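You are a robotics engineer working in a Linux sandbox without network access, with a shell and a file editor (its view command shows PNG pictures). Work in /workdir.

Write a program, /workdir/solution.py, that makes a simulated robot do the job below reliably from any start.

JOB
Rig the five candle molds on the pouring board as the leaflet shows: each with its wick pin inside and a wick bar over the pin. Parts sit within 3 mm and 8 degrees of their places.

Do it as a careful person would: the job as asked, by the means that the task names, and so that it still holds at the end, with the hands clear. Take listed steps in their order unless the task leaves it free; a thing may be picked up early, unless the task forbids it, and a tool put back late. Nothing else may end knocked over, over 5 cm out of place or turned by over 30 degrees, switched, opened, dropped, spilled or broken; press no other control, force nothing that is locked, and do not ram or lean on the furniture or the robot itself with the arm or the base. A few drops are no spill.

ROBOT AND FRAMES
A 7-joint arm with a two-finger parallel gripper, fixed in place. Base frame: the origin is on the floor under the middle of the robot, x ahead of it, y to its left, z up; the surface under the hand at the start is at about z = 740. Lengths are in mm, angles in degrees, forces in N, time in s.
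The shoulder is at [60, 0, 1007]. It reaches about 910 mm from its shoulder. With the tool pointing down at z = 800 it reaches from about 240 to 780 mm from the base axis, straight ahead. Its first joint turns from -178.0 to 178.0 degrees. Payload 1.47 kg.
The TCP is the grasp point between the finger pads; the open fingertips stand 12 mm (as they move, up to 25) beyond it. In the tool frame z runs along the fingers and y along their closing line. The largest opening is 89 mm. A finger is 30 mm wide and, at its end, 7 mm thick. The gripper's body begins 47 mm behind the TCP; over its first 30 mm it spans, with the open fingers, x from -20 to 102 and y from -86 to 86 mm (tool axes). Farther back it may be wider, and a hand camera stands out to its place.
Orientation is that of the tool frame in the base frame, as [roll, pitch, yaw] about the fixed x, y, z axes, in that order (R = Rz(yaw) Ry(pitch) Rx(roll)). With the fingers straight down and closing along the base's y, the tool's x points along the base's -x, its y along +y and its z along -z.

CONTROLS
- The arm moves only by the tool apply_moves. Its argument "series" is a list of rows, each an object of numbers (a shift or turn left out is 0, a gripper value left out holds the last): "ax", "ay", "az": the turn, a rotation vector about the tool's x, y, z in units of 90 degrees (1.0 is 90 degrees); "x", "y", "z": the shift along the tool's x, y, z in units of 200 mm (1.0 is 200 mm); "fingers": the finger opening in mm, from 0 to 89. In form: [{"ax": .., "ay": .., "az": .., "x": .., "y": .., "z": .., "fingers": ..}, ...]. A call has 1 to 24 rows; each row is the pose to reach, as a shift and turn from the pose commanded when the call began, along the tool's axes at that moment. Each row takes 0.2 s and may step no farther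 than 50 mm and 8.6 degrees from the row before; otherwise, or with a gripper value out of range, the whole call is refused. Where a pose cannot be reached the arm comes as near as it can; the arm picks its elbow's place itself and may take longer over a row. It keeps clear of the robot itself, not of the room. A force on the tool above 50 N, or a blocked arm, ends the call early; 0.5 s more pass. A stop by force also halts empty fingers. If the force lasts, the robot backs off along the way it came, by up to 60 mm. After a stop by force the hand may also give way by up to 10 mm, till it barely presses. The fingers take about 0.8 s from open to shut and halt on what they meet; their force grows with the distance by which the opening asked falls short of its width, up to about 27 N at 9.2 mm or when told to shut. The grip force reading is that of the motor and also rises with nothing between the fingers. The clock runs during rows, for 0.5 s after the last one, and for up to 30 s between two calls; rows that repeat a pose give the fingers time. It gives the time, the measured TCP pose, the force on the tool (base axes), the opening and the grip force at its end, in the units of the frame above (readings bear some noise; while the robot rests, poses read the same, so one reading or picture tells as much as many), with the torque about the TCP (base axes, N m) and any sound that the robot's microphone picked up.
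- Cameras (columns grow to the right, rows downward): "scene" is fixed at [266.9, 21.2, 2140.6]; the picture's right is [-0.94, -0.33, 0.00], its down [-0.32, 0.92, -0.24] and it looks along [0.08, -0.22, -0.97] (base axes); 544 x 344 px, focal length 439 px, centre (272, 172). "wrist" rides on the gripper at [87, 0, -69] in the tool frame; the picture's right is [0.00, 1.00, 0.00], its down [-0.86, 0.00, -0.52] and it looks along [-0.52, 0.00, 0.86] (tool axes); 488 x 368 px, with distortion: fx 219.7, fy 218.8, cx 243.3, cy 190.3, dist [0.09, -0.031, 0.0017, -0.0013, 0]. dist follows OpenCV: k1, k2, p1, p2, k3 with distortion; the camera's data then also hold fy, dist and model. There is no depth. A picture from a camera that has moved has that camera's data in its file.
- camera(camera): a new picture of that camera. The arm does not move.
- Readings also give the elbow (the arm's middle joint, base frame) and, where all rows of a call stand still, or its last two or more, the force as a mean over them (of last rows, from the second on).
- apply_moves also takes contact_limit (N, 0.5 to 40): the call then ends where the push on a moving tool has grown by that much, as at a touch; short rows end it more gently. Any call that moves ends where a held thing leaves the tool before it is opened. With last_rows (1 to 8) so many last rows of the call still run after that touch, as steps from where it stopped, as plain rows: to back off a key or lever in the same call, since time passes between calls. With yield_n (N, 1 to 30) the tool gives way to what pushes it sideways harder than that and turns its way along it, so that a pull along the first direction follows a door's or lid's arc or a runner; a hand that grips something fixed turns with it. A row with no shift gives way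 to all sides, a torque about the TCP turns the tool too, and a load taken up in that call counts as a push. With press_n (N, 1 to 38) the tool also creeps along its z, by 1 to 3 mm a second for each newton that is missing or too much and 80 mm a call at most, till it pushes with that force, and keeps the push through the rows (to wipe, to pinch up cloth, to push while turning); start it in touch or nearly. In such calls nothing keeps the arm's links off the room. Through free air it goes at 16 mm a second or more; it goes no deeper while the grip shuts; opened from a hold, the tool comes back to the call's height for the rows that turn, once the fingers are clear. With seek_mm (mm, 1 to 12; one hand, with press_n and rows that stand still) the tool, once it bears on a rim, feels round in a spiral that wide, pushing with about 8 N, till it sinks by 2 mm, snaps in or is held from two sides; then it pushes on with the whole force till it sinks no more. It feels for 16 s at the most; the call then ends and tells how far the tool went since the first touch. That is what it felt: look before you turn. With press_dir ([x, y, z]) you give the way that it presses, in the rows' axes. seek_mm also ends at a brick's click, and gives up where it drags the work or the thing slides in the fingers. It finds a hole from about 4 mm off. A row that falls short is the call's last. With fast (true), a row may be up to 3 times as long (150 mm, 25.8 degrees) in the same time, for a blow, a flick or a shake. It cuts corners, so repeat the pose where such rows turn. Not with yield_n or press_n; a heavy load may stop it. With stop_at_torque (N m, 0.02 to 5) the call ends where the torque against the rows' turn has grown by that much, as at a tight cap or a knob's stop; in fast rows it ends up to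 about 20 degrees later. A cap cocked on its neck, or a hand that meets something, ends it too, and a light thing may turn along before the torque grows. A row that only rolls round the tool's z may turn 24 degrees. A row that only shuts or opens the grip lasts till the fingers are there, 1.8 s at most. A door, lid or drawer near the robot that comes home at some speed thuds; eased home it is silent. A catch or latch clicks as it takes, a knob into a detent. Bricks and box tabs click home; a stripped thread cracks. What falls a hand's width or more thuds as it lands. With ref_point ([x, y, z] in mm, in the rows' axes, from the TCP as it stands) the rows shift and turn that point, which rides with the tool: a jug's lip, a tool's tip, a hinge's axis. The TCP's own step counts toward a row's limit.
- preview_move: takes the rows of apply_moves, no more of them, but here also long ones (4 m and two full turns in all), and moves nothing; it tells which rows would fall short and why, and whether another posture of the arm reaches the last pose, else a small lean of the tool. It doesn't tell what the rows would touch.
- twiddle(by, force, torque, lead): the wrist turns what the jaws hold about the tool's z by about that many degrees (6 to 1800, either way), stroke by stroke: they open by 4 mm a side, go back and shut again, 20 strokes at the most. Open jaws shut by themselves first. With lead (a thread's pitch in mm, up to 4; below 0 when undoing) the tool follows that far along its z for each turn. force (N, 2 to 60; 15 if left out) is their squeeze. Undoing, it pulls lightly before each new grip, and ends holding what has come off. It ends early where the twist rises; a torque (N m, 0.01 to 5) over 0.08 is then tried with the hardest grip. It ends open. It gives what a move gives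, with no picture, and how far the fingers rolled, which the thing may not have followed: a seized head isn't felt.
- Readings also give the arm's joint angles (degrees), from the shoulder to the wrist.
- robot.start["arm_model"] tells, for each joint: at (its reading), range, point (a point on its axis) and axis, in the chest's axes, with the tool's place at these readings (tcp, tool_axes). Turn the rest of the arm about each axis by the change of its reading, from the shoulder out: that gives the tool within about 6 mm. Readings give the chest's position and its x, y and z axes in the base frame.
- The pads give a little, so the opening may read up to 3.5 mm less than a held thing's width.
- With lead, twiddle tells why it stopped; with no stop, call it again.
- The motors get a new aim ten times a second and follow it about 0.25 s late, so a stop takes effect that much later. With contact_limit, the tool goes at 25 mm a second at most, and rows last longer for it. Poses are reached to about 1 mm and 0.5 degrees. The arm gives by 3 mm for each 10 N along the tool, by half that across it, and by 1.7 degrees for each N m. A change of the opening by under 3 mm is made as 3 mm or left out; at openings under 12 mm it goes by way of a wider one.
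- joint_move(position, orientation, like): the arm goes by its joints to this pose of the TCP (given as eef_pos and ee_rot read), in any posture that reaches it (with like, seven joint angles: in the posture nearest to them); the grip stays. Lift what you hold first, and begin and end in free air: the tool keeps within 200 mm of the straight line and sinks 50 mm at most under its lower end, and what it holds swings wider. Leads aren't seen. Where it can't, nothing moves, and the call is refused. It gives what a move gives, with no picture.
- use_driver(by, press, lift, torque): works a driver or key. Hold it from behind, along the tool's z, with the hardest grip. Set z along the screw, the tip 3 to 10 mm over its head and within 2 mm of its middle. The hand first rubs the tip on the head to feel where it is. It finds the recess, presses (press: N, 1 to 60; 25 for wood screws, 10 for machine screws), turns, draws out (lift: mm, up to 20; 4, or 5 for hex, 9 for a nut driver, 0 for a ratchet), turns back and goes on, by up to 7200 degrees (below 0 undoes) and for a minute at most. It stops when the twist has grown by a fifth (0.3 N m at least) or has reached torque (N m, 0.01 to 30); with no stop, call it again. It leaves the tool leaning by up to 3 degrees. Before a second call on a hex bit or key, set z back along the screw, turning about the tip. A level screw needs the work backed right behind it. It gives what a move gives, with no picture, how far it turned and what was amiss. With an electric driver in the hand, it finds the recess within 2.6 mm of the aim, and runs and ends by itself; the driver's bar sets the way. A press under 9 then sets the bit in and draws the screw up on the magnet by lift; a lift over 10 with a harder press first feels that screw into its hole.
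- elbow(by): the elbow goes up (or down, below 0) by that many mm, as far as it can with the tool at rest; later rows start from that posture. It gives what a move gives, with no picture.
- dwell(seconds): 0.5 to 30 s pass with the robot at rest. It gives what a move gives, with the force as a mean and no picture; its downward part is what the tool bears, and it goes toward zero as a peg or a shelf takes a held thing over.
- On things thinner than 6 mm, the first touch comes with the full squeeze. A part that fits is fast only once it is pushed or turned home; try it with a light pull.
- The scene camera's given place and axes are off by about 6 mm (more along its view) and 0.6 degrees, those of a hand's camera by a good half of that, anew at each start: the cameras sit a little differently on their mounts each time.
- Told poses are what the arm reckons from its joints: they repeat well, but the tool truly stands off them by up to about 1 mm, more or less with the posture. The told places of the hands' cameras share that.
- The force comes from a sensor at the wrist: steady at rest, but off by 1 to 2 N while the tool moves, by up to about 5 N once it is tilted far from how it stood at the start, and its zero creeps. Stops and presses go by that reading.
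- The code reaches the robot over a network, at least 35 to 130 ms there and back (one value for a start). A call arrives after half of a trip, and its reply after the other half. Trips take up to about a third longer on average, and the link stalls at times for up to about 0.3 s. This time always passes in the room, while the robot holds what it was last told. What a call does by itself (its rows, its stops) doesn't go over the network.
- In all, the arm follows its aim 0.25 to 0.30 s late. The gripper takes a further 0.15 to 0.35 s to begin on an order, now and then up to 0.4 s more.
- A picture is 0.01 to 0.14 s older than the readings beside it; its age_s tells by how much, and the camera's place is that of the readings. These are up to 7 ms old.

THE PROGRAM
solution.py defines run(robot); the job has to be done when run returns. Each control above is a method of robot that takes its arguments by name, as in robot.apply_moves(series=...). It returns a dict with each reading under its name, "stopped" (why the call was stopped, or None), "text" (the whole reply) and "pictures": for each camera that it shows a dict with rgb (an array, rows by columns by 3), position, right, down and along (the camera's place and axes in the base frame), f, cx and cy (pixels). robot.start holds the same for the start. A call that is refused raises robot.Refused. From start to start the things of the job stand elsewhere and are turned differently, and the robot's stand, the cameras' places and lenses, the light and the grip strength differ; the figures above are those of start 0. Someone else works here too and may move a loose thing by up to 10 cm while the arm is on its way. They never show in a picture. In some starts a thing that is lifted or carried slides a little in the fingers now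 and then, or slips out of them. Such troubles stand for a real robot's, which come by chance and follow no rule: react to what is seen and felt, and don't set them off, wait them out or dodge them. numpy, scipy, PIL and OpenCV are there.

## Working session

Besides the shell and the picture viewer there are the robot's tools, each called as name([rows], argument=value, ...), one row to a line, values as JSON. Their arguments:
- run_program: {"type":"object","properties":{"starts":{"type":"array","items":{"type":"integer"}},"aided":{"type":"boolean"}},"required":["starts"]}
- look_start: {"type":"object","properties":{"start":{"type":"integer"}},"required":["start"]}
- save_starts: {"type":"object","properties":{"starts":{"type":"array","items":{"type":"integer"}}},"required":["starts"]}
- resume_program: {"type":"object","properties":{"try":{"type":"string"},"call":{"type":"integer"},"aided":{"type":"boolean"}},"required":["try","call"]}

Start 0 reads:
time: 0.0
eef_pos: [281.8, -359.2, 997.0]
ee_rot: [-180.0, 0.1, 179.8]
ft_force: [0.0, 0.0, 0.0]
torque: [0.0, 0.0, 0.0]
gripper_width: 88.8
grasp_force: 0.1
joint angles: [-56.5, -10.1, -1.7, 122.8, -0.2, 67.3, 122.1]
elbow: [58.9, -1.2, 1305.0]
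chest position: [-0.2, -0.0, 1007.2]
chest axes: [[1.0, 0.0, 0.0], [0.0, 1.0, 0.0], [0.0, 0.0, 1.0]]
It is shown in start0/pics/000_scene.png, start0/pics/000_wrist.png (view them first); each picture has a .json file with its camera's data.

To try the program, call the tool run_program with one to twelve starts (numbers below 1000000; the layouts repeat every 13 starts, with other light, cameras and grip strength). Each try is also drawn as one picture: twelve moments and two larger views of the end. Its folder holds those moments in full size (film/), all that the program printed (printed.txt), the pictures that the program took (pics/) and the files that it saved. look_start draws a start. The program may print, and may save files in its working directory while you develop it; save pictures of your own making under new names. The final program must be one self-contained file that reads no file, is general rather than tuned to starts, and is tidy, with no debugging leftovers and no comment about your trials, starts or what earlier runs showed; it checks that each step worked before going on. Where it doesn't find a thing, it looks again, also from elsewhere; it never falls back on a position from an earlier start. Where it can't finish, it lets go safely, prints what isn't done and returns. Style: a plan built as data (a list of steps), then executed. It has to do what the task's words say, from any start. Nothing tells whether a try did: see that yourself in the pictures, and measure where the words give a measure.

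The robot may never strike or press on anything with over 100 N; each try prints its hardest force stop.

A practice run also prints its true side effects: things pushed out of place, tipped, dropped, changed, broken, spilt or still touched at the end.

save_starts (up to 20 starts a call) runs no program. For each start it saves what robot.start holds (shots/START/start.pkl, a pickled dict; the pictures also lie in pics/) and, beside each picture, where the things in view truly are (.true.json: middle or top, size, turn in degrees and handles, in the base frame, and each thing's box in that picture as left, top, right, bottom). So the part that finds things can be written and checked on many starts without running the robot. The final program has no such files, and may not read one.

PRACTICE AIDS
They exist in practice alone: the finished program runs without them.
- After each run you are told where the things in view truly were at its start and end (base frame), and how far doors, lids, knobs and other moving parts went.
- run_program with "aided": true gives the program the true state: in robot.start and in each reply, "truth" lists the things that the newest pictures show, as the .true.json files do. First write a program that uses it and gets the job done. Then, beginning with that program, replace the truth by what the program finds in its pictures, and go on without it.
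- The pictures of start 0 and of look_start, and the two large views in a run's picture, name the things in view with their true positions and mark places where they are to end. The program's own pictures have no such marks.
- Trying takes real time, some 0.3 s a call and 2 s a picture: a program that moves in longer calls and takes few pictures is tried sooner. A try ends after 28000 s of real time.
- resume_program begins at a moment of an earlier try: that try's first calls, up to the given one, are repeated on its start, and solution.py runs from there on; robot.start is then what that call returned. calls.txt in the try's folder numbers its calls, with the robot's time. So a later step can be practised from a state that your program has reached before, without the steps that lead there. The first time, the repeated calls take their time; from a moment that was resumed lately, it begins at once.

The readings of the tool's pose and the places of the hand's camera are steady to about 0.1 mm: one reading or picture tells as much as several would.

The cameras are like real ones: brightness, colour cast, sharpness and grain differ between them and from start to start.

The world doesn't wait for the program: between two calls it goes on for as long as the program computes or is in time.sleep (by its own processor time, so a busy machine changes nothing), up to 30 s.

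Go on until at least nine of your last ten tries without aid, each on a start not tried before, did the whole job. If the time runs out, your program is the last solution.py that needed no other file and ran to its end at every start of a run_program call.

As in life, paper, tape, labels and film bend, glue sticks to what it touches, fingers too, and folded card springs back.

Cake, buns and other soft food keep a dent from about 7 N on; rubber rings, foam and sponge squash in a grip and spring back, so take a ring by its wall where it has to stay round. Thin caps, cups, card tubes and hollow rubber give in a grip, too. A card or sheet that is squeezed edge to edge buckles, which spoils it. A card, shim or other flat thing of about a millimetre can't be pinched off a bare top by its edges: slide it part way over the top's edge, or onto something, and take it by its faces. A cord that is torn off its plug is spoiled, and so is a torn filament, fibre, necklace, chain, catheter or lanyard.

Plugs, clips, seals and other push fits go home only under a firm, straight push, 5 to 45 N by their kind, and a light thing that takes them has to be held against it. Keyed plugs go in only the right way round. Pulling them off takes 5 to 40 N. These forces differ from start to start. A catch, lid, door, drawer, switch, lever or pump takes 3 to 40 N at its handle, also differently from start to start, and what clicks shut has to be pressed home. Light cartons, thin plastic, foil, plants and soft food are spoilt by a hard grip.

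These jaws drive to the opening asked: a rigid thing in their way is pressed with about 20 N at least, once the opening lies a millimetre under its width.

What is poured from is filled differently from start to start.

```bash
cd /workdir; ls -laR . | head -50; cat start0/pics/*.json; nproc; free -g; python3 -c "import cv2, numpy, scipy; print(cv2.__version__, numpy.__version__, scipy.__version__)"
```

```text
.:
total 16
drwxr-xr-x  4 agent agent 4096 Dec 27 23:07 .
drwxr-xr-x 22 root  root  4096 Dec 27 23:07 ..
drwxr-xr-x  2 agent agent 4096 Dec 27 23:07 pics
drwxr-xr-x  3 agent agent 4096 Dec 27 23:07 start0

./pics:
total 8
drwxr-xr-x 2 agent agent 4096 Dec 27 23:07 .
drwxr-xr-x 4 agent agent 4096 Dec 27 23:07 ..

./start0:
total 12
drwxr-xr-x 3 agent agent 4096 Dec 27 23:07 .
drwxr-xr-x 4 agent agent 4096 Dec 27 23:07 ..
drwxr-xr-x 2 agent agent 4096 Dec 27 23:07 pics

./start0/pics:
total 536
drwxr-xr-x 2 agent agent   4096 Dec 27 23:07 .
drwxr-xr-x 3 agent agent   4096 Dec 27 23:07 ..
-rw-r--r-- 1 agent agent    192 Jan  1  1970 000_scene.json
-rw-r--r-- 1 agent agent 279729 Jan  1  1970 000_scene.png
-rw-r--r-- 1 agent agent    270 Jan  1  1970 000_wrist.json
-rw-r--r-- 1 agent agent 247620 Jan  1  1970 000_wrist.png
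{"position": [266.9, 21.2, 2140.6], "right": [-0.944, -0.33, 0.0], "down": [-0.3207, 0.9174, -0.2358], "along": [0.0778, -0.2226, -0.9718], "f": 438.7, "cx": 272.0, "cy": 172.0, "age_s": 0.02}{"position": [195.4, -359.3, 1066.2], "right": [0.0039, 1.0, 0.001], "down": [0.8549, -0.0039, 0.5188], "along": [0.5188, -0.0011, -0.8549], "f": 219.7, "cx": 243.3, "cy": 190.3, "fy": 218.8, "dist": [0.09, -0.031, 0.0017, -0.0013, 0], "model": "radial", "age_s": 0.027}2
               total        used        free      shared  buff/cache   available
Mem:               3           0           3           0           0           3
Swap:              0           0           0
4.12.0 2.3.5 1.16.1
```

View /workdir/start0/pics/000_scene.png

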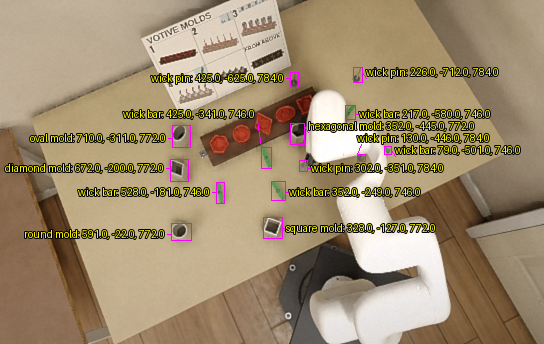

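View /workdir/start0/pics/000_wrist.png

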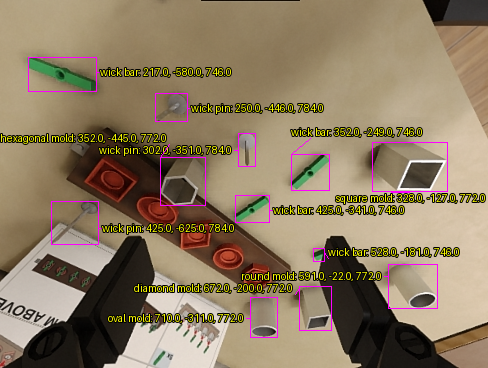

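save_starts(starts=[0,1,2,3,4,5,6,7,8,9,10,11,12])

```text
shots/0: start.pkl, pics/000_scene.true.json, pics/000_wrist.true.json
shots/1: start.pkl, pics/000_scene.true.json, pics/000_wrist.true.json
shots/2: start.pkl, pics/000_scene.true.json, pics/000_wrist.true.json
shots/3: start.pkl, pics/000_scene.true.json, pics/000_wrist.true.json
shots/4: start.pkl, pics/000_scene.true.json, pics/000_wrist.true.json
shots/5: start.pkl, pics/000_scene.true.json, pics/000_wrist.true.json
shots/6: start.pkl, pics/000_scene.true.json, pics/000_wrist.true.json
shots/7: start.pkl, pics/000_scene.true.json, pics/000_wrist.true.json
shots/8: start.pkl, pics/000_scene.true.json, pics/000_wrist.true.json
shots/9: start.pkl, pics/000_scene.true.json, pics/000_wrist.true.json
shots/10: start.pkl, pics/000_scene.true.json, pics/000_wrist.true.json
shots/11: start.pkl, pics/000_scene.true.json, pics/000_wrist.true.json
shots/12: start.pkl, pics/000_scene.true.json, pics/000_wrist.true.json
```

```bash
cd /workdir; ls -R shots | head -40; cat shots/0/pics/*.true.json
```

```text
shots:
0
1
10
11
12
2
3
4
5
6
7
8
9

shots/0:
pics
start.pkl

shots/0/pics:
000_scene.json
000_scene.png
000_scene.true.json
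000_wrist.json
000_wrist.png
000_wrist.true.json

shots/1:
pics
start.pkl

shots/1/pics:
000_scene.json
000_scene.png
000_scene.true.json
000_wrist.json
000_wrist.png
000_wrist.true.json

shots/10:
{"time_s": 0.0, "things": [{"name": "wick pin", "centre": [302.0, -351.0, 784.0], "size": [26.0, 26.0, 88.0], "yaw": 156.0, "tilt": 0, "foot_top_z": [740.0, 828.0], "box": [299, 160, 307, 171]}, {"name": "wick pin", "centre": [226.0, -712.0, 784.0], "size": [26.0, 26.0, 88.0], "yaw": -151.0, "tilt": 0, "foot_top_z": [740.0, 828.0], "box": [353, 67, 362, 82]}, {"name": "wick pin", "centre": [250.0, -446.0, 784.0], "size": [26.0, 26.0, 88.0], "yaw": 103.0, "tilt": 0, "foot_top_z": [740.0, 828.0]}, {"name": "wick pin", "centre": [425.0, -625.0, 784.0], "size": [26.0, 26.0, 88.0], "yaw": -65.0, "tilt": 0, "foot_top_z": [740.0, 828.0], "box": [290, 72, 298, 87]}, {"name": "wick pin", "centre": [130.0, -446.0, 784.0], "size": [26.0, 26.0, 88.0], "yaw": 8.0, "tilt": 0, "foot_top_z": [740.0, 828.0], "box": [357, 154, 365, 161]}, {"name": "hexagonal mold", "centre": [352.0, -445.0, 772.0], "size": [46.0, 53.0, 65.0], "yaw": -174.0, "tilt": 0, "foot_top_z": [740.0, 805.0], "box": [290, 123, 304, 144]}, {"name": "round mold", "centre": [591.0, -22.0, 772.0], "size": [48.0, 48.0, 65.0], "yaw": 112.0, "tilt": 0, "foot_top_z": [740.0, 805.0], "box": [171, 223, 191, 240]}, {"name": "diamond mold", "centre": [672.0, -200.0, 772.0], "size": [51.0, 70.0, 65.0], "yaw": -128.0, "tilt": 0, "foot_top_z": [740.0, 805.0], "box": [170, 159, 188, 181]}, {"name": "oval mold", "centre": [710.0, -311.0, 772.0], "size": [57.0, 42.0, 65.0], "yaw": -93.0, "tilt": 0, "foot_top_z": [740.0, 805.0], "box": [172, 125, 190, 147]}, {"name": "square mold", "centre": [328.0, -127.0, 772.0], "size": [44.0, 44.0, 65.0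], "yaw": 90.0, "tilt": 0, "foot_top_z": [740.0, 805.0], "box": [263, 217, 282, 238]}, {"name": "wick bar", "centre": [425.0, -341.0, 746.0], "size": [68.0, 15.0, 12.0], "yaw": -51.0, "tilt": 0, "foot_top_z": [740.0, 752.0], "box": [261, 147, 271, 168]}, {"name": "wick bar", "centre": [528.0, -181.0, 746.0], "size": [68.0, 15.0, 12.0], "yaw": 123.0, "tilt": 0, "foot_top_z": [740.0, 752.0], "box": [216, 182, 224, 203]}, {"name": "wick bar", "centre": [217.0, -580.0, 746.0], "size": [68.0, 15.0, 12.0], "yaw": 69.0, "tilt": 0, "foot_top_z": [740.0, 752.0], "box": [345, 105, 355, 119]}, {"name": "wick bar", "centre": [352.0, -249.0, 746.0], "size": [68.0, 15.0, 12.0], "yaw": 140.0, "tilt": 0, "foot_top_z": [740.0, 752.0], "box": [271, 181, 285, 200]}, {"name": "wick bar", "centre": [79.0, -501.0, 746.0], "size": [68.0, 15.0, 12.0], "yaw": -11.0, "tilt": 0, "foot_top_z": [740.0, 752.0], "box": [384, 146, 391, 154]}]}{"time_s": 0.0, "things": [{"name": "wick pin", "centre": [302.0, -351.0, 784.0], "size": [26.0, 26.0, 88.0], "yaw": 156.0, "tilt": 0, "foot_top_z": [740.0, 828.0], "box": [238, 133, 255, 166]}, {"name": "wick pin", "centre": [226.0, -712.0, 784.0], "size": [26.0, 26.0, 88.0], "yaw": -151.0, "tilt": 0, "foot_top_z": [740.0, 828.0]}, {"name": "wick pin", "centre": [250.0, -446.0, 784.0], "size": [26.0, 26.0, 88.0], "yaw": 103.0, "tilt": 0, "foot_top_z": [740.0, 828.0], "box": [155, 93, 187, 121]}, {"name": "wick pin", "centre": [425.0, -625.0, 784.0], "size": [26.0, 26.0, 88.0], "yaw": -65.0, "tilt": 0, "foot_top_z": [740.0, 828.0], "box": [51, 201, 98, 244]}, {"name": "wick pin", "centre": [130.0, -446.0, 784.0], "size": [26.0, 26.0, 88.0], "yaw": 8.0, "tilt": 0, "foot_top_z": [740.0, 828.0]}, {"name": "hexagonal mold", "centre": [352.0, -445.0, 772.0], "size": [46.0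, 53.0, 65.0], "yaw": -174.0, "tilt": 0, "foot_top_z": [740.0, 805.0], "box": [160, 157, 205, 205]}, {"name": "round mold", "centre": [591.0, -22.0, 772.0], "size": [48.0, 48.0, 65.0], "yaw": 112.0, "tilt": 0, "foot_top_z": [740.0, 805.0], "box": [388, 264, 437, 308]}, {"name": "diamond mold", "centre": [672.0, -200.0, 772.0], "size": [51.0, 70.0, 65.0], "yaw": -128.0, "tilt": 0, "foot_top_z": [740.0, 805.0], "box": [299, 286, 331, 330]}, {"name": "oval mold", "centre": [710.0, -311.0, 772.0], "size": [57.0, 42.0, 65.0], "yaw": -93.0, "tilt": 0, "foot_top_z": [740.0, 805.0], "box": [250, 297, 277, 337]}, {"name": "square mold", "centre": [328.0, -127.0, 772.0], "size": [44.0, 44.0, 65.0], "yaw": 90.0, "tilt": 0, "foot_top_z": [740.0, 805.0], "box": [372, 142, 447, 191]}, {"name": "wick bar", "centre": [425.0, -341.0, 746.0], "size": [68.0, 15.0, 12.0], "yaw": -51.0, "tilt": 0, "foot_top_z": [740.0, 752.0], "box": [235, 195, 269, 222]}, {"name": "wick bar", "centre": [528.0, -181.0, 746.0], "size": [68.0, 15.0, 12.0], "yaw": 123.0, "tilt": 0, "foot_top_z": [740.0, 752.0], "box": [313, 248, 324, 261]}, {"name": "wick bar", "centre": [217.0, -580.0, 746.0], "size": [68.0, 15.0, 12.0], "yaw": 69.0, "tilt": 0, "foot_top_z": [740.0, 752.0], "box": [28, 57, 96, 91]}, {"name": "wick bar", "centre": [352.0, -249.0, 746.0], "size": [68.0, 15.0, 12.0], "yaw": 140.0, "tilt": 0, "foot_top_z": [740.0, 752.0], "box": [291, 154, 329, 190]}, {"name": "wick bar", "centre": [79.0, -501.0, 746.0], "size": [68.0, 15.0, 12.0], "yaw": -11.0, "tilt": 0, "foot_top_z": [740.0, 752.0]}]}
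```

```bash
cd /workdir; python3 -c "
import pickle, json, numpy as np
s=pickle.load(open('shots/0/start.pkl','rb'))
for k,v in s.items():
    if k=='pictures':
        for c,p in v.items(): print(c,{a:(b if a!='rgb' else b.shape) for a,b in p.items()})
    else: print(k,v)
for i in range(13):
    s=pickle.load(open(f'shots/{i}/start.pkl','rb'))
    print(i,s['eef_pos'],s['ee_rot'], {a:b for a,b in s['pictures']['scene'].items() if a!='rgb'}, s['pictures']['scene']['rgb'].shape)
    print('   ',{a:b for a,b in s['pictures']['wrist'].items() if a!='rgb'},s['pictures']['wrist']['rgb'].shape)
    t=json.load(open(f'shots/{i}/pics/000_scene.true.json'))
    for th in t['things']: print('      ',th['name'],th['centre'],th['size'],th['yaw'],th['tilt'])
"

```

```text
stopped None
text time: 0.0
eef_pos: [281.8, -359.2, 997.0]
ee_rot: [-180.0, 0.1, 179.8]
ft_force: [0.0, 0.0, 0.0]
torque: [0.0, 0.0, 0.0]
gripper_width: 88.8
grasp_force: 0.1
joint angles: [-56.5, -10.1, -1.7, 122.8, -0.2, 67.3, 122.1]
elbow: [58.9, -1.2, 1305.0]
chest position: [-0.2, -0.0, 1007.2]
chest axes: [[1.0, 0.0, 0.0], [0.0, 1.0, 0.0], [0.0, 0.0, 1.0]]
time 0.0
eef_pos [281.8, -359.2, 997.0]
ee_rot [-180.0, 0.1, 179.8]
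ft_force [0.0, 0.0, 0.0]
torque [0.0, 0.0, 0.0]
gripper_width 88.8
grasp_force 0.1
joint angles [-56.5, -10.1, -1.7, 122.8, -0.2, 67.3, 122.1]
elbow [58.9, -1.2, 1305.0]
chest position [-0.2, -0.0, 1007.2]
chest axes [[1.0, 0.0, 0.0], [0.0, 1.0, 0.0], [0.0, 0.0, 1.0]]
scene {'position': array([ 266.9,   21.2, 2140.6]), 'right': array([-0.944, -0.33 ,  0.   ]), 'down': array([-0.3207,  0.9174, -0.2358]), 'along': array([ 0.0778, -0.2226, -0.9718]), 'f': 438.7, 'cx': 272.0, 'cy': 172.0, 'age_s': 0.02, 'rgb': (344, 544, 3)}
wrist {'position': array([ 195.4, -359.3, 1066.2]), 'right': array([0.0039, 1.    , 0.001 ]), 'down': array([ 0.8549, -0.0039,  0.5188]), 'along': array([ 0.5188, -0.0011, -0.8549]), 'f': 219.7, 'cx': 243.3, 'cy': 190.3, 'fy': 218.8, 'dist': array([ 0.09  , -0.031 ,  0.0017, -0.0013,  0.    ]), 'model': 'radial', 'age_s': 0.027, 'rgb': (368, 488, 3)}
arm_model {'at': [-56.5, -10.06, -1.73, 122.78, -0.21, 67.26, 122.11], 'range': [[-175.0, 175.0], [-116.0, 118.0], [-175.0, 175.0], [-3.0, 181.0], [-175.0, 175.0], [-95.0, 178.0], [-175.0, 175.0]], 'point': [[60.0, 0.0, 0.0], [60.0, 0.0, 0.0], [31.7, 42.7, 288.5], [58.9, -1.3, 297.7], [241.5, -295.0, 236.9], [241.5, -295.0, 236.9], [281.8, -359.5, 139.9]], 'axis': [[0.0, 0.0, 1.0], [0.8338, 0.552, 0.0], [-0.0964, 0.1457, 0.9846], [0.8499, 0.527, 0.0053], [0.4878, -0.7828, -0.3862], [0.8491, 0.5282, 0.0019], [0.0018, 0.0008, -1.0]], 'slides': [False, False, False, False, False, False, False], 'tcp': [282.1, -359.4, -9.9], 'tool_axes': [[-1.0, 0.004, -0.0018], [0.004, 1.0, 0.0008], [0.0018, 0.0008, -1.0]]}
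0 [281.8, -359.2, 997.0] [-180.0, 0.1, 179.8] {'position': array([ 266.9,   21.2, 2140.6]), 'right': array([-0.944, -0.33 ,  0.   ]), 'down': array([-0.3207,  0.9174, -0.2358]), 'along': array([ 0.0778, -0.2226, -0.9718]), 'f': 438.7, 'cx': 272.0, 'cy': 172.0, 'age_s': 0.02} (344, 544, 3)
    {'position': array([ 195.4, -359.3, 1066.2]), 'right': array([0.0039, 1.    , 0.001 ]), 'down': array([ 0.8549, -0.0039,  0.5188]), 'along': array([ 0.5188, -0.0011, -0.8549]), 'f': 219.7, 'cx': 243.3, 'cy': 190.3, 'fy': 218.8, 'dist': array([ 0.09  , -0.031 ,  0.0017, -0.0013,  0.    ]), 'model': 'radial', 'age_s': 0.027} (368, 488, 3)
       wick pin [302.0, -351.0, 784.0] [26.0, 26.0, 88.0] 156.0 0
       wick pin [226.0, -712.0, 784.0] [26.0, 26.0, 88.0] -151.0 0
       wick pin [250.0, -446.0, 784.0] [26.0, 26.0, 88.0] 103.0 0
       wick pin [425.0, -625.0, 784.0] [26.0, 26.0, 88.0] -65.0 0
       wick pin [130.0, -446.0, 784.0] [26.0, 26.0, 88.0] 8.0 0
       hexagonal mold [352.0, -445.0, 772.0] [46.0, 53.0, 65.0] -174.0 0
       round mold [591.0, -22.0, 772.0] [48.0, 48.0, 65.0] 112.0 0
       diamond mold [672.0, -200.0, 772.0] [51.0, 70.0, 65.0] -128.0 0
       oval mold [710.0, -311.0, 772.0] [57.0, 42.0, 65.0] -93.0 0
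       square mold [328.0, -127.0, 772.0] [44.0, 44.0, 65.0] 90.0 0
       wick bar [425.0, -341.0, 746.0] [68.0, 15.0, 12.0] -51.0 0
       wick bar [528.0, -181.0, 746.0] [68.0, 15.0, 12.0] 123.0 0
       wick bar [217.0, -580.0, 746.0] [68.0, 15.0, 12.0] 69.0 0
       wick bar [352.0, -249.0, 746.0] [68.0, 15.0, 12.0] 140.0 0
       wick bar [79.0, -501.0, 746.0] [68.0, 15.0, 12.0] -11.0 0
1 [64.5, -382.6, 989.9] [-180.0, 0.0, -180.0] {'position': array([  85.1, -333.6, 1821.3]), 'right': array([ 0.009, -1.   ,  0.   ]), 'down': array([-0.9364, -0.0084, -0.3509]), 'along': array([ 0.3509,  0.0031, -0.9364]), 'f': 380.5, 'cx': 272.0, 'cy': 172.0, 'age_s': 0.026} (344, 544, 3)
    {'position': array([ -22.1, -382.7, 1058.9]), 'right': array([9.0e-04, 1.0e+00, 1.2e-03]), 'down': array([ 0.8561, -0.0014,  0.5168]), 'along': array([ 5.168e-01,  6.000e-04, -8.561e-01]), 'f': 219.7, 'cx': 243.3, 'cy': 190.3, 'fy': 218.8, 'dist': array([ 0.09  , -0.031 ,  0.0017, -0.0013,  0.    ]), 'model': 'radial', 'age_s': 0.017} (368, 488, 3)
       wick pin [269.0, -319.0, 784.0] [26.0, 26.0, 88.0] -162.0 0
       wick pin [386.0, -685.0, 784.0] [26.0, 26.0, 88.0] 167.0 0
       wick pin [399.0, -281.0, 784.0] [26.0, 26.0, 88.0] 93.0 0
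       wick pin [251.0, -447.0, 784.0] [26.0, 26.0, 88.0] 84.0 0
       wick pin [308.0, -464.0, 784.0] [26.0, 26.0, 88.0] -91.0 0
       hexagonal mold [579.0, -53.0, 772.0] [46.0, 53.0, 65.0] 170.0 0
       round mold [740.0, -241.0, 772.0] [48.0, 48.0, 65.0] 111.0 0
       diamond mold [713.0, -143.0, 772.0] [51.0, 70.0, 65.0] 131.0 0
       oval mold [546.0, -502.0, 772.0] [57.0, 42.0, 65.0] 12.0 0
       square mold [504.0, -157.0, 772.0] [44.0, 44.0, 65.0] 26.0 0
       wick bar [210.0, -543.0, 746.0] [68.0, 15.0, 12.0] 48.0 0
       wick bar [348.0, -352.0, 746.0] [68.0, 15.0, 12.0] -155.0 0
       wick bar [602.0, -436.0, 746.0] [68.0, 15.0, 12.0] -36.0 0
       wick bar [376.0, -772.0, 746.0] [68.0, 15.0, 12.0] 144.0 0
       wick bar [221.0, -627.0, 746.0] [68.0, 15.0, 12.0] -71.0 0
2 [111.0, -435.2, 994.7] [179.9, 0.0, -179.8] {'position': array([ 196.5, -185.1, 1825.3]), 'right': array([-0.3679, -0.9299,  0.    ]), 'down': array([-0.8856,  0.3503, -0.3051]), 'along': array([ 0.2837, -0.1122, -0.9523]), 'f': 401.2, 'cx': 272.0, 'cy': 172.0, 'age_s': 0.044} (344, 544, 3)
    {'position': array([  24.1, -435.6, 1063.8]), 'right': array([-0.0019,  1.    ,  0.001 ]), 'down': array([0.8561, 0.0011, 0.5169]), 'along': array([ 0.5169,  0.0018, -0.8561]), 'f': 219.7, 'cx': 243.3, 'cy': 190.3, 'fy': 218.8, 'dist': array([ 0.09  , -0.031 ,  0.0017, -0.0013,  0.    ]), 'model': 'radial', 'age_s': 0.052} (368, 488, 3)
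       wick pin [348.0, -371.0, 784.0] [26.0, 26.0, 88.0] 96.0 0
       wick pin [263.0, -315.0, 784.0] [26.0, 26.0, 88.0] 171.0 0
       wick pin [295.0, -466.0, 784.0] [26.0, 26.0, 88.0] -128.0 0
       wick pin [271.0, -567.0, 784.0] [26.0, 26.0, 88.0] 103.0 0
       wick pin [411.0, -660.0, 784.0] [26.0, 26.0, 88.0] 109.0 0
       hexagonal mold [724.0, -197.0, 772.0] [46.0, 53.0, 65.0] -109.0 0
       round mold [831.0, -151.0, 772.0] [48.0, 48.0, 65.0] -85.0 0
       diamond mold [531.0, 14.0, 772.0] [51.0, 70.0, 65.0] -156.0 0
       oval mold [583.0, -122.0, 772.0] [57.0, 42.0, 65.0] -149.0 0
       square mold [699.0, -334.0, 772.0] [44.0, 44.0, 65.0] 85.0 0
       wick bar [603.0, -453.0, 746.0] [68.0, 15.0, 12.0] 80.0 0
       wick bar [259.0, -231.0, 746.0] [68.0, 15.0, 12.0] 90.0 0
       wick bar [141.0, -422.0, 746.0] [68.0, 15.0, 12.0] 96.0 0
       wick bar [460.0, -178.0, 746.0] [68.0, 15.0, 12.0] -36.0 0
       wick bar [166.0, -616.0, 746.0] [68.0, 15.0, 12.0] -111.0 0
3 [451.2, -17.1, 1084.8] [180.0, 0.0, 179.9] {'position': array([ 307.4, -170.9, 1817.2]), 'right': array([-0.7076, -0.7066,  0.    ]), 'down': array([-0.6953,  0.6963, -0.1779]), 'along': array([ 0.1257, -0.1259, -0.984 ]), 'f': 337.5, 'cx': 272.0, 'cy': 172.0, 'age_s': 0.029} (344, 544, 3)
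    {'position': array([ 364.9,  -16.8, 1154.4]), 'right': array([1.5e-03, 1.0e+00, 3.0e-04]), 'down': array([ 0.8565, -0.0014,  0.5161]), 'along': array([ 5.161e-01, -5.000e-04, -8.565e-01]), 'f': 219.7, 'cx': 243.3, 'cy': 190.3, 'fy': 218.8, 'dist': array([ 0.09  , -0.031 ,  0.0017, -0.0013,  0.    ]), 'model': 'radial', 'age_s': 0.053} (368, 488, 3)
       wick pin [199.0, -406.0, 784.0] [26.0, 26.0, 88.0] -1.0 0
       wick pin [165.0, -496.0, 784.0] [26.0, 26.0, 88.0] 180.0 0
       wick pin [273.0, -616.0, 784.0] [26.0, 26.0, 88.0] -18.0 0
       wick pin [435.0, -618.0, 784.0] [26.0, 26.0, 88.0] 111.0 0
       wick pin [128.0, -662.0, 784.0] [26.0, 26.0, 88.0] 19.0 0
       hexagonal mold [524.0, -137.0, 772.0] [46.0, 53.0, 65.0] 152.0 0
       round mold [752.0, -342.0, 772.0] [48.0, 48.0, 65.0] -73.0 0
       diamond mold [675.0, -143.0, 772.0] [51.0, 70.0, 65.0] 10.0 0
       oval mold [604.0, -207.0, 772.0] [57.0, 42.0, 65.0] 141.0 0
       square mold [408.0, -177.0, 772.0] [44.0, 44.0, 65.0] 95.0 0
       wick bar [449.0, -259.0, 746.0] [68.0, 15.0, 12.0] -87.0 0
       wick bar [402.0, -343.0, 746.0] [68.0, 15.0, 12.0] -153.0 0
       wick bar [279.0, -435.0, 746.0] [68.0, 15.0, 12.0] -176.0 0
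       wick bar [251.0, -334.0, 746.0] [68.0, 15.0, 12.0] 50.0 0
       wick bar [533.0, -508.0, 746.0] [68.0, 15.0, 12.0] 132.0 0
4 [358.0, -293.1, 1086.1] [-180.0, 0.0, 179.9] {'position': array([ 268.3,  149.5, 1820. ]), 'right': array([-0.427 , -0.9043,  0.    ]), 'down': array([-0.8263,  0.3902, -0.4061]), 'along': array([ 0.3672, -0.1734, -0.9138]), 'f': 383.2, 'cx': 272.0, 'cy': 172.0, 'age_s': 0.069} (344, 544, 3)
    {'position': array([ 271.8, -293.3, 1155.5]), 'right': array([ 6.e-04,  1.e+00, -5.e-04]), 'down': array([ 8.563e-01, -2.000e-04,  5.166e-01]), 'along': array([ 5.166e-01, -7.000e-04, -8.563e-01]), 'f': 219.7, 'cx': 243.3, 'cy': 190.3, 'fy': 218.8, 'dist': array([ 0.09  , -0.031 ,  0.0017, -0.0013,  0.    ]), 'model': 'radial', 'age_s': 0.042} (368, 488, 3)
       wick pin [838.0, -363.0, 784.0] [26.0, 26.0, 88.0] -50.0 0
       wick pin [502.0, -118.0, 784.0] [26.0, 26.0, 88.0] -109.0 0
       wick pin [616.0, -419.0, 784.0] [26.0, 26.0, 88.0] 3.0 0
       wick pin [434.0, -166.0, 784.0] [26.0, 26.0, 88.0] -174.0 0
       wick pin [447.0, -236.0, 784.0] [26.0, 26.0, 88.0] -6.0 0
       hexagonal mold [430.0, -68.0, 772.0] [46.0, 53.0, 65.0] 10.0 0
       round mold [795.0, 298.0, 772.0] [48.0, 48.0, 65.0] -140.0 0
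       diamond mold [495.0, 186.0, 772.0] [51.0, 70.0, 65.0] 176.0 0
       oval mold [755.0, 102.0, 772.0] [57.0, 42.0, 65.0] -98.0 0
       square mold [740.0, -21.0, 772.0] [44.0, 44.0, 65.0] -94.0 0
       wick bar [569.0, -2.0, 746.0] [68.0, 15.0, 12.0] -65.0 0
       wick bar [510.0, -255.0, 746.0] [68.0, 15.0, 12.0] 141.0 0
       wick bar [447.0, -352.0, 746.0] [68.0, 15.0, 12.0] 64.0 0
       wick bar [515.0, 5.0, 746.0] [68.0, 15.0, 12.0] -76.0 0
       wick bar [752.0, -223.0, 746.0] [68.0, 15.0, 12.0] -102.0 0
5 [94.9, -384.6, 1049.1] [-180.0, 0.0, -179.9] {'position': array([ 292.7, -205.1, 1825.3]), 'right': array([-0.8782, -0.4782,  0.    ]), 'down': array([-0.4608,  0.8462, -0.2674]), 'along': array([ 0.1279, -0.2348, -0.9636]), 'f': 386.8, 'cx': 272.0, 'cy': 172.0, 'age_s': 0.114} (344, 544, 3)
    {'position': array([   8.5, -384.7, 1118.3]), 'right': array([-0.0014,  1.    ,  0.0011]), 'down': array([8.566e-01, 6.000e-04, 5.160e-01]), 'along': array([ 0.516 ,  0.0016, -0.8566]), 'f': 219.7, 'cx': 243.3, 'cy': 190.3, 'fy': 218.8, 'dist': array([ 0.09  , -0.031 ,  0.0017, -0.0013,  0.    ]), 'model': 'radial', 'age_s': 0.112} (368, 488, 3)
       wick pin [411.0, -768.0, 784.0] [26.0, 26.0, 88.0] -44.0 0
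       wick pin [229.0, -403.0, 784.0] [26.0, 26.0, 88.0] 92.0 0
       wick pin [321.0, -461.0, 784.0] [26.0, 26.0, 88.0] 154.0 0
       wick pin [148.0, -660.0, 784.0] [26.0, 26.0, 88.0] -53.0 0
       wick pin [311.0, -682.0, 784.0] [26.0, 26.0, 88.0] -138.0 0
       hexagonal mold [581.0, -472.0, 772.0] [46.0, 53.0, 65.0] -56.0 0
       round mold [400.0, -353.0, 772.0] [48.0, 48.0, 65.0] -101.0 0
       diamond mold [657.0, -114.0, 772.0] [51.0, 70.0, 65.0] -178.0 0
       oval mold [501.0, -225.0, 772.0] [57.0, 42.0, 65.0] -28.0 0
       square mold [317.0, -191.0, 772.0] [44.0, 44.0, 65.0] 50.0 0
       wick bar [505.0, -542.0, 746.0] [68.0, 15.0, 12.0] -103.0 0
       wick bar [62.0, -554.0, 746.0] [68.0, 15.0, 12.0] 27.0 0
       wick bar [292.0, -308.0, 746.0] [68.0, 15.0, 12.0] 24.0 0
       wick bar [260.0, -487.0, 746.0] [68.0, 15.0, 12.0] -24.0 0
       wick bar [168.0, -409.0, 746.0] [68.0, 15.0, 12.0] 139.0 0
6 [446.0, -123.4, 1059.1] [180.0, 0.0, 180.0] {'position': array([ 293.2, -228.6, 1779.2]), 'right': array([-0.2646, -0.9643,  0.    ]), 'down': array([-0.9533,  0.2616, -0.1509]), 'along': array([ 0.1455, -0.0399, -0.9885]), 'f': 327.4, 'cx': 272.0, 'cy': 172.0, 'age_s': 0.04} (344, 544, 3)
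    {'position': array([ 359.6, -123.2, 1128.5]), 'right': array([-0.e+00,  1.e+00, -4.e-04]), 'down': array([8.556e-01, 1.000e-04, 5.176e-01]), 'along': array([ 5.176e-01, -3.000e-04, -8.556e-01]), 'f': 219.7, 'cx': 243.3, 'cy': 190.3, 'fy': 218.8, 'dist': array([ 0.09  , -0.031 ,  0.0017, -0.0013,  0.    ]), 'model': 'radial', 'age_s': 0.026} (368, 488, 3)
       wick pin [335.0, -637.0, 784.0] [26.0, 26.0, 88.0] 60.0 0
       wick pin [250.0, -616.0, 784.0] [26.0, 26.0, 88.0] -43.0 0
       wick pin [150.0, -457.0, 784.0] [26.0, 26.0, 88.0] -59.0 0
       wick pin [218.0, -564.0, 784.0] [26.0, 26.0, 88.0] 126.0 0
       wick pin [225.0, -464.0, 784.0] [26.0, 26.0, 88.0] 21.0 0
       hexagonal mold [517.0, -265.0, 772.0] [46.0, 53.0, 65.0] -5.0 0
       round mold [718.0, -70.0, 772.0] [48.0, 48.0, 65.0] -87.0 0
       diamond mold [744.0, -241.0, 772.0] [51.0, 70.0, 65.0] 60.0 0
       oval mold [649.0, -403.0, 772.0] [57.0, 42.0, 65.0] 105.0 0
       square mold [340.0, -421.0, 772.0] [44.0, 44.0, 65.0] -63.0 0
       wick bar [498.0, -173.0, 746.0] [68.0, 15.0, 12.0] -166.0 0
       wick bar [360.0, -239.0, 746.0] [68.0, 15.0, 12.0] -135.0 0
       wick bar [545.0, -505.0, 746.0] [68.0, 15.0, 12.0] -123.0 0
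       wick bar [314.0, -325.0, 746.0] [68.0, 15.0, 12.0] -73.0 0
       wick bar [395.0, -295.0, 746.0] [68.0, 15.0, 12.0] -13.0 0
7 [350.9, -398.5, 1045.3] [-180.0, 0.0, -179.9] {'position': array([ 113.3, -225.8, 2125.4]), 'right': array([-0.5549, -0.8319,  0.    ]), 'down': array([-0.7968,  0.5315, -0.2873]), 'along': array([ 0.239 , -0.1594, -0.9578]), 'f': 472.6, 'cx': 272.0, 'cy': 172.0, 'age_s': 0.026} (344, 544, 3)
    {'position': array([ 264.2, -398.7, 1114.8]), 'right': array([-0.e+00,  1.e+00, -8.e-04]), 'down': array([8.561e-01, 5.000e-04, 5.168e-01]), 'along': array([ 5.168e-01, -7.000e-04, -8.561e-01]), 'f': 219.7, 'cx': 243.3, 'cy': 190.3, 'fy': 218.8, 'dist': array([ 0.09  , -0.031 ,  0.0017, -0.0013,  0.    ]), 'model': 'radial', 'age_s': 0.039} (368, 488, 3)
       wick pin [237.0, -677.0, 784.0] [26.0, 26.0, 88.0] -148.0 0
       wick pin [314.0, -725.0, 784.0] [26.0, 26.0, 88.0] -24.0 0
       wick pin [443.0, -573.0, 784.0] [26.0, 26.0, 88.0] -137.0 0
       wick pin [198.0, -611.0, 784.0] [26.0, 26.0, 88.0] 10.0 0
       wick pin [162.0, -377.0, 784.0] [26.0, 26.0, 88.0] -141.0 0
       hexagonal mold [716.0, -261.0, 772.0] [46.0, 53.0, 65.0] -107.0 0
       round mold [763.0, -431.0, 772.0] [48.0, 48.0, 65.0] 170.0 0
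       diamond mold [501.0, -77.0, 772.0] [51.0, 70.0, 65.0] -149.0 0
       oval mold [569.0, -237.0, 772.0] [57.0, 42.0, 65.0] -98.0 0
       square mold [405.0, -217.0, 772.0] [44.0, 44.0, 65.0] -45.0 0
       wick bar [560.0, -492.0, 746.0] [68.0, 15.0, 12.0] -36.0 0
       wick bar [380.0, -337.0, 746.0] [68.0, 15.0, 12.0] 112.0 0
       wick bar [228.0, -313.0, 746.0] [68.0, 15.0, 12.0] -4.0 0
       wick bar [188.0, -513.0, 746.0] [68.0, 15.0, 12.0] -137.0 0
       wick bar [254.0, -406.0, 746.0] [68.0, 15.0, 12.0] -149.0 0
       leaflet [610.0, -652.0, 873.0] [420.0, 193.0, 265.0] -135.0 0
8 [447.2, -291.0, 986.4] [-180.0, 0.0, 179.9] {'position': array([ 365.7,   84.3, 1805.8]), 'right': array([-0.5974, -0.8019,  0.    ]), 'down': array([-0.7795,  0.5807, -0.2349]), 'along': array([ 0.1884, -0.1403, -0.972 ]), 'f': 360.1, 'cx': 272.0, 'cy': 172.0, 'age_s': 0.099} (344, 544, 3)
    {'position': array([ 360.7, -290.9, 1055.5]), 'right': array([1.3e-03, 1.0e+00, 6.0e-04]), 'down': array([ 0.856 , -0.0015,  0.5171]), 'along': array([ 5.171e-01, -2.000e-04, -8.560e-01]), 'f': 219.7, 'cx': 243.3, 'cy': 190.3, 'fy': 218.8, 'dist': array([ 0.09  , -0.031 ,  0.0017, -0.0013,  0.    ]), 'model': 'radial', 'age_s': 0.029} (368, 488, 3)
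       wick pin [759.0, -267.0, 784.0] [26.0, 26.0, 88.0] 141.0 0
       wick pin [462.0, -189.0, 784.0] [26.0, 26.0, 88.0] -178.0 0
       wick pin [637.0, -304.0, 784.0] [26.0, 26.0, 88.0] -149.0 0
       wick pin [532.0, -252.0, 784.0] [26.0, 26.0, 88.0] -162.0 0
       wick pin [444.0, -28.0, 784.0] [26.0, 26.0, 88.0] -15.0 0
       hexagonal mold [736.0, 220.0, 772.0] [46.0, 53.0, 65.0] 64.0 0
       round mold [538.0, 153.0, 772.0] [48.0, 48.0, 65.0] 94.0 0
       diamond mold [650.0, 299.0, 772.0] [51.0, 70.0, 65.0] 94.0 0
       oval mold [397.0, 90.0, 772.0] [57.0, 42.0, 65.0] 145.0 0
       square mold [744.0, -64.0, 772.0] [44.0, 44.0, 65.0] -116.0 0
       wick bar [465.0, 216.0, 746.0] [68.0, 15.0, 12.0] 28.0 0
       wick bar [518.0, 45.0, 746.0] [68.0, 15.0, 12.0] 143.0 0
       wick bar [743.0, -168.0, 746.0] [68.0, 15.0, 12.0] 64.0 0
       wick bar [775.0, -388.0, 746.0] [68.0, 15.0, 12.0] -57.0 0
       wick bar [555.0, -110.0, 746.0] [68.0, 15.0, 12.0] 95.0 0
9 [244.4, -441.4, 1053.1] [180.0, 0.0, 179.9] {'position': array([ 362.1,  -29.5, 1874.2]), 'right': array([-0.9008, -0.4341,  0.    ]), 'down': array([-0.413 ,  0.8569, -0.3085]), 'along': array([ 0.1339, -0.2779, -0.9512]), 'f': 413.4, 'cx': 272.0, 'cy': 172.0, 'age_s': 0.031} (344, 544, 3)
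    {'position': array([ 157.6, -441.4, 1122.3]), 'right': array([ 2.7e-03,  1.0e+00, -8.0e-04]), 'down': array([ 0.8556, -0.0019,  0.5176]), 'along': array([ 0.5176, -0.0022, -0.8556]), 'f': 219.7, 'cx': 243.3, 'cy': 190.3, 'fy': 218.8, 'dist': array([ 0.09  , -0.031 ,  0.0017, -0.0013,  0.    ]), 'model': 'radial', 'age_s': 0.026} (368, 488, 3)
       wick pin [363.0, -706.0, 784.0] [26.0, 26.0, 88.0] 119.0 0
       wick pin [346.0, -371.0, 784.0] [26.0, 26.0, 88.0] 125.0 0
       wick pin [143.0, -591.0, 784.0] [26.0, 26.0, 88.0] -17.0 0
       wick pin [389.0, -610.0, 784.0] [26.0, 26.0, 88.0] 129.0 0
       wick pin [400.0, -296.0, 784.0] [26.0, 26.0, 88.0] 93.0 0
       hexagonal mold [572.0, -484.0, 772.0] [46.0, 53.0, 65.0] 124.0 0
       round mold [718.0, -323.0, 772.0] [48.0, 48.0, 65.0] 92.0 0
       diamond mold [879.0, -190.0, 772.0] [51.0, 70.0, 65.0] -151.0 0
       oval mold [454.0, -343.0, 772.0] [57.0, 42.0, 65.0] 179.0 0
       square mold [316.0, -303.0, 772.0] [44.0, 44.0, 65.0] 65.0 0
       wick bar [470.0, -123.0, 746.0] [68.0, 15.0, 12.0] -164.0 0
       wick bar [532.0, -156.0, 746.0] [68.0, 15.0, 12.0] 89.0 0
       wick bar [211.0, -510.0, 746.0] [68.0, 15.0, 12.0] -4.0 0
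       wick bar [218.0, -349.0, 746.0] [68.0, 15.0, 12.0] -34.0 0
       wick bar [269.0, -447.0, 746.0] [68.0, 15.0, 12.0] -33.0 0
10 [472.5, -248.6, 1002.6] [-180.0, 0.0, -180.0] {'position': array([ 368.4,  265.5, 1782. ]), 'right': array([-0.855 , -0.5186,  0.    ]), 'down': array([-0.497 ,  0.8194, -0.2858]), 'along': array([ 0.1482, -0.2443, -0.9583]), 'f': 276.8, 'cx': 272.0, 'cy': 172.0, 'age_s': 0.065} (344, 544, 3)
    {'position': array([ 386.1, -248.4, 1071.9]), 'right': array([-0.0012,  1.    ,  0.001 ]), 'down': array([8.554e-01, 6.000e-04, 5.181e-01]), 'along': array([ 0.5181,  0.0015, -0.8554]), 'f': 219.7, 'cx': 243.3, 'cy': 190.3, 'fy': 218.8, 'dist': array([ 0.09  , -0.031 ,  0.0017, -0.0013,  0.    ]), 'model': 'radial', 'age_s': 0.043} (368, 488, 3)
       wick pin [617.0, 105.0, 784.0] [26.0, 26.0, 88.0] 148.0 0
       wick pin [633.0, -300.0, 784.0] [26.0, 26.0, 88.0] 65.0 0
       wick pin [511.0, -210.0, 784.0] [26.0, 26.0, 88.0] 139.0 0
       wick pin [598.0, -405.0, 784.0] [26.0, 26.0, 88.0] 152.0 0
       wick pin [783.0, -221.0, 784.0] [26.0, 26.0, 88.0] -178.0 0
       hexagonal mold [488.0, 158.0, 772.0] [46.0, 53.0, 65.0] -53.0 0
       round mold [597.0, 410.0, 772.0] [48.0, 48.0, 65.0] -21.0 0
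       diamond mold [507.0, 344.0, 772.0] [51.0, 70.0, 65.0] -45.0 0
       oval mold [783.0, 261.0, 772.0] [57.0, 42.0, 65.0] 126.0 0
       square mold [524.0, 66.0, 772.0] [44.0, 44.0, 65.0] -88.0 0
       wick bar [561.0, -26.0, 746.0] [68.0, 15.0, 12.0] -19.0 0
       wick bar [570.0, -110.0, 746.0] [68.0, 15.0, 12.0] -107.0 0
       wick bar [563.0, -228.0, 746.0] [68.0, 15.0, 12.0] -74.0 0
       wick bar [452.0, -18.0, 746.0] [68.0, 15.0, 12.0] 73.0 0
       wick bar [790.0, 4.0, 746.0] [68.0, 15.0, 12.0] 106.0 0
11 [331.6, 296.8, 992.2] [-179.9, 0.0, 179.8] {'position': array([ 305.8,  242.8, 1814.4]), 'right': array([-0.6481, -0.7615,  0.    ]), 'down': array([-0.7272,  0.6189, -0.297 ]), 'along': array([ 0.2262, -0.1925, -0.9549]), 'f': 421.0, 'cx': 272.0, 'cy': 172.0, 'age_s': 0.084} (344, 544, 3)
    {'position': array([ 244.6,  297. , 1061.5]), 'right': array([ 0.0023,  1.    , -0.0013]), 'down': array([ 0.8559, -0.0014,  0.5171]), 'along': array([ 0.5171, -0.0024, -0.8559]), 'f': 219.7, 'cx': 243.3, 'cy': 190.3, 'fy': 218.8, 'dist': array([ 0.09  , -0.031 ,  0.0017, -0.0013,  0.    ]), 'model': 'radial', 'age_s': 0.035} (368, 488, 3)
       wick pin [617.0, -215.0, 784.0] [26.0, 26.0, 88.0] -46.0 0
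       wick pin [688.0, -352.0, 784.0] [26.0, 26.0, 88.0] 63.0 0
       wick pin [811.0, -242.0, 784.0] [26.0, 26.0, 88.0] 146.0 0
       wick pin [371.0, -117.0, 784.0] [26.0, 26.0, 88.0] 20.0 0
       wick pin [544.0, 90.0, 784.0] [26.0, 26.0, 88.0] 179.0 0
       hexagonal mold [501.0, 449.0, 772.0] [46.0, 53.0, 65.0] 50.0 0
       round mold [523.0, 224.0, 772.0] [48.0, 48.0, 65.0] -82.0 0
       diamond mold [426.0, 232.0, 772.0] [51.0, 70.0, 65.0] 165.0 0
       oval mold [485.0, 5.0, 772.0] [57.0, 42.0, 65.0] 16.0 0
       square mold [746.0, 248.0, 772.0] [44.0, 44.0, 65.0] 49.0 0
       wick bar [742.0, -28.0, 746.0] [68.0, 15.0, 12.0] -175.0 0
       wick bar [513.0, -135.0, 746.0] [68.0, 15.0, 12.0] 58.0 0
       wick bar [494.0, -327.0, 746.0] [68.0, 15.0, 12.0] -176.0 0
       wick bar [683.0, -247.0, 746.0] [68.0, 15.0, 12.0] 117.0 0
       wick bar [754.0, 99.0, 746.0] [68.0, 15.0, 12.0] 61.0 0
12 [148.8, -328.1, 1056.3] [-179.9, 0.0, -179.9] {'position': array([  29.2, -464.1, 1787.4]), 'right': array([-0.0828, -0.9966,  0.    ]), 'down': array([-0.9471,  0.0787, -0.311 ]), 'along': array([ 0.31  , -0.0258, -0.9504]), 'f': 401.2, 'cx': 272.0, 'cy': 172.0, 'age_s': 0.033} (344, 544, 3)
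    {'position': array([  62.2, -328.2, 1125.7]), 'right': array([-0.0015,  1.    , -0.0015]), 'down': array([0.8551, 0.002 , 0.5185]), 'along': array([ 5.185e-01, -5.000e-04, -8.551e-01]), 'f': 219.7, 'cx': 243.3, 'cy': 190.3, 'fy': 218.8, 'dist': array([ 0.09  , -0.031 ,  0.0017, -0.0013,  0.    ]), 'model': 'radial', 'age_s': 0.047} (368, 488, 3)
       wick pin [201.0, -525.0, 784.0] [26.0, 26.0, 88.0] -118.0 0
       wick pin [131.0, -756.0, 784.0] [26.0, 26.0, 88.0] 59.0 0
       wick pin [416.0, -592.0, 784.0] [26.0, 26.0, 88.0] 138.0 0
       wick pin [293.0, -779.0, 784.0] [26.0, 26.0, 88.0] -165.0 0
       wick pin [178.0, -616.0, 784.0] [26.0, 26.0, 88.0] 20.0 0
       hexagonal mold [188.0, -436.0, 772.0] [46.0, 53.0, 65.0] 133.0 0
       round mold [440.0, -310.0, 772.0] [48.0, 48.0, 65.0] -123.0 0
       diamond mold [472.0, -127.0, 772.0] [51.0, 70.0, 65.0] 58.0 0
       oval mold [710.0, -205.0, 772.0] [57.0, 42.0, 65.0] 114.0 0
       square mold [298.0, -353.0, 772.0] [44.0, 44.0, 65.0] 50.0 0
       wick bar [360.0, -326.0, 746.0] [68.0, 15.0, 12.0] 108.0 0
       wick bar [398.0, -222.0, 746.0] [68.0, 15.0, 12.0] -170.0 0
       wick bar [509.0, -558.0, 746.0] [68.0, 15.0, 12.0] -131.0 0
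       wick bar [95.0, -690.0, 746.0] [68.0, 15.0, 12.0] 67.0 0
       wick bar [269.0, -422.0, 746.0] [68.0, 15.0, 12.0] -49.0 0
```

```bash
cd /workdir; mkdir -p v; python3 -c "
import cv2, numpy as np
for g,ids in enumerate([range(0,4),range(4,8),range(8,12),[12]]):
    rows=[]
    for i in ids:
        a=cv2.imread(f'shots/{i}/pics/000_scene.png'); b=cv2.imread(f'shots/{i}/pics/000_wrist.png')
        h=max(a.shape[0],b.shape[0])
        c=np.zeros((h,1100,3),np.uint8); c[:a.shape[0],:a.shape[1]]=a; c[:b.shape[0],a.shape[1]:a.shape[1]+b.shape[1]]=b
        rows.append(c)
    cv2.imwrite(f'v/ov{g}.png',np.vstack(rows))
a=cv2.imread('shots/0/pics/000_scene.png'); cv2.imwrite('v/s0.png',cv2.resize(a,None,fx=3,fy=3,interpolation=cv2.INTER_CUBIC))
a=cv2.imread('shots/0/pics/000_wrist.png'); cv2.imwrite('v/w0.png',cv2.resize(a,None,fx=3,fy=3,interpolation=cv2.INTER_CUBIC))
"

```

```text
(no output)
```

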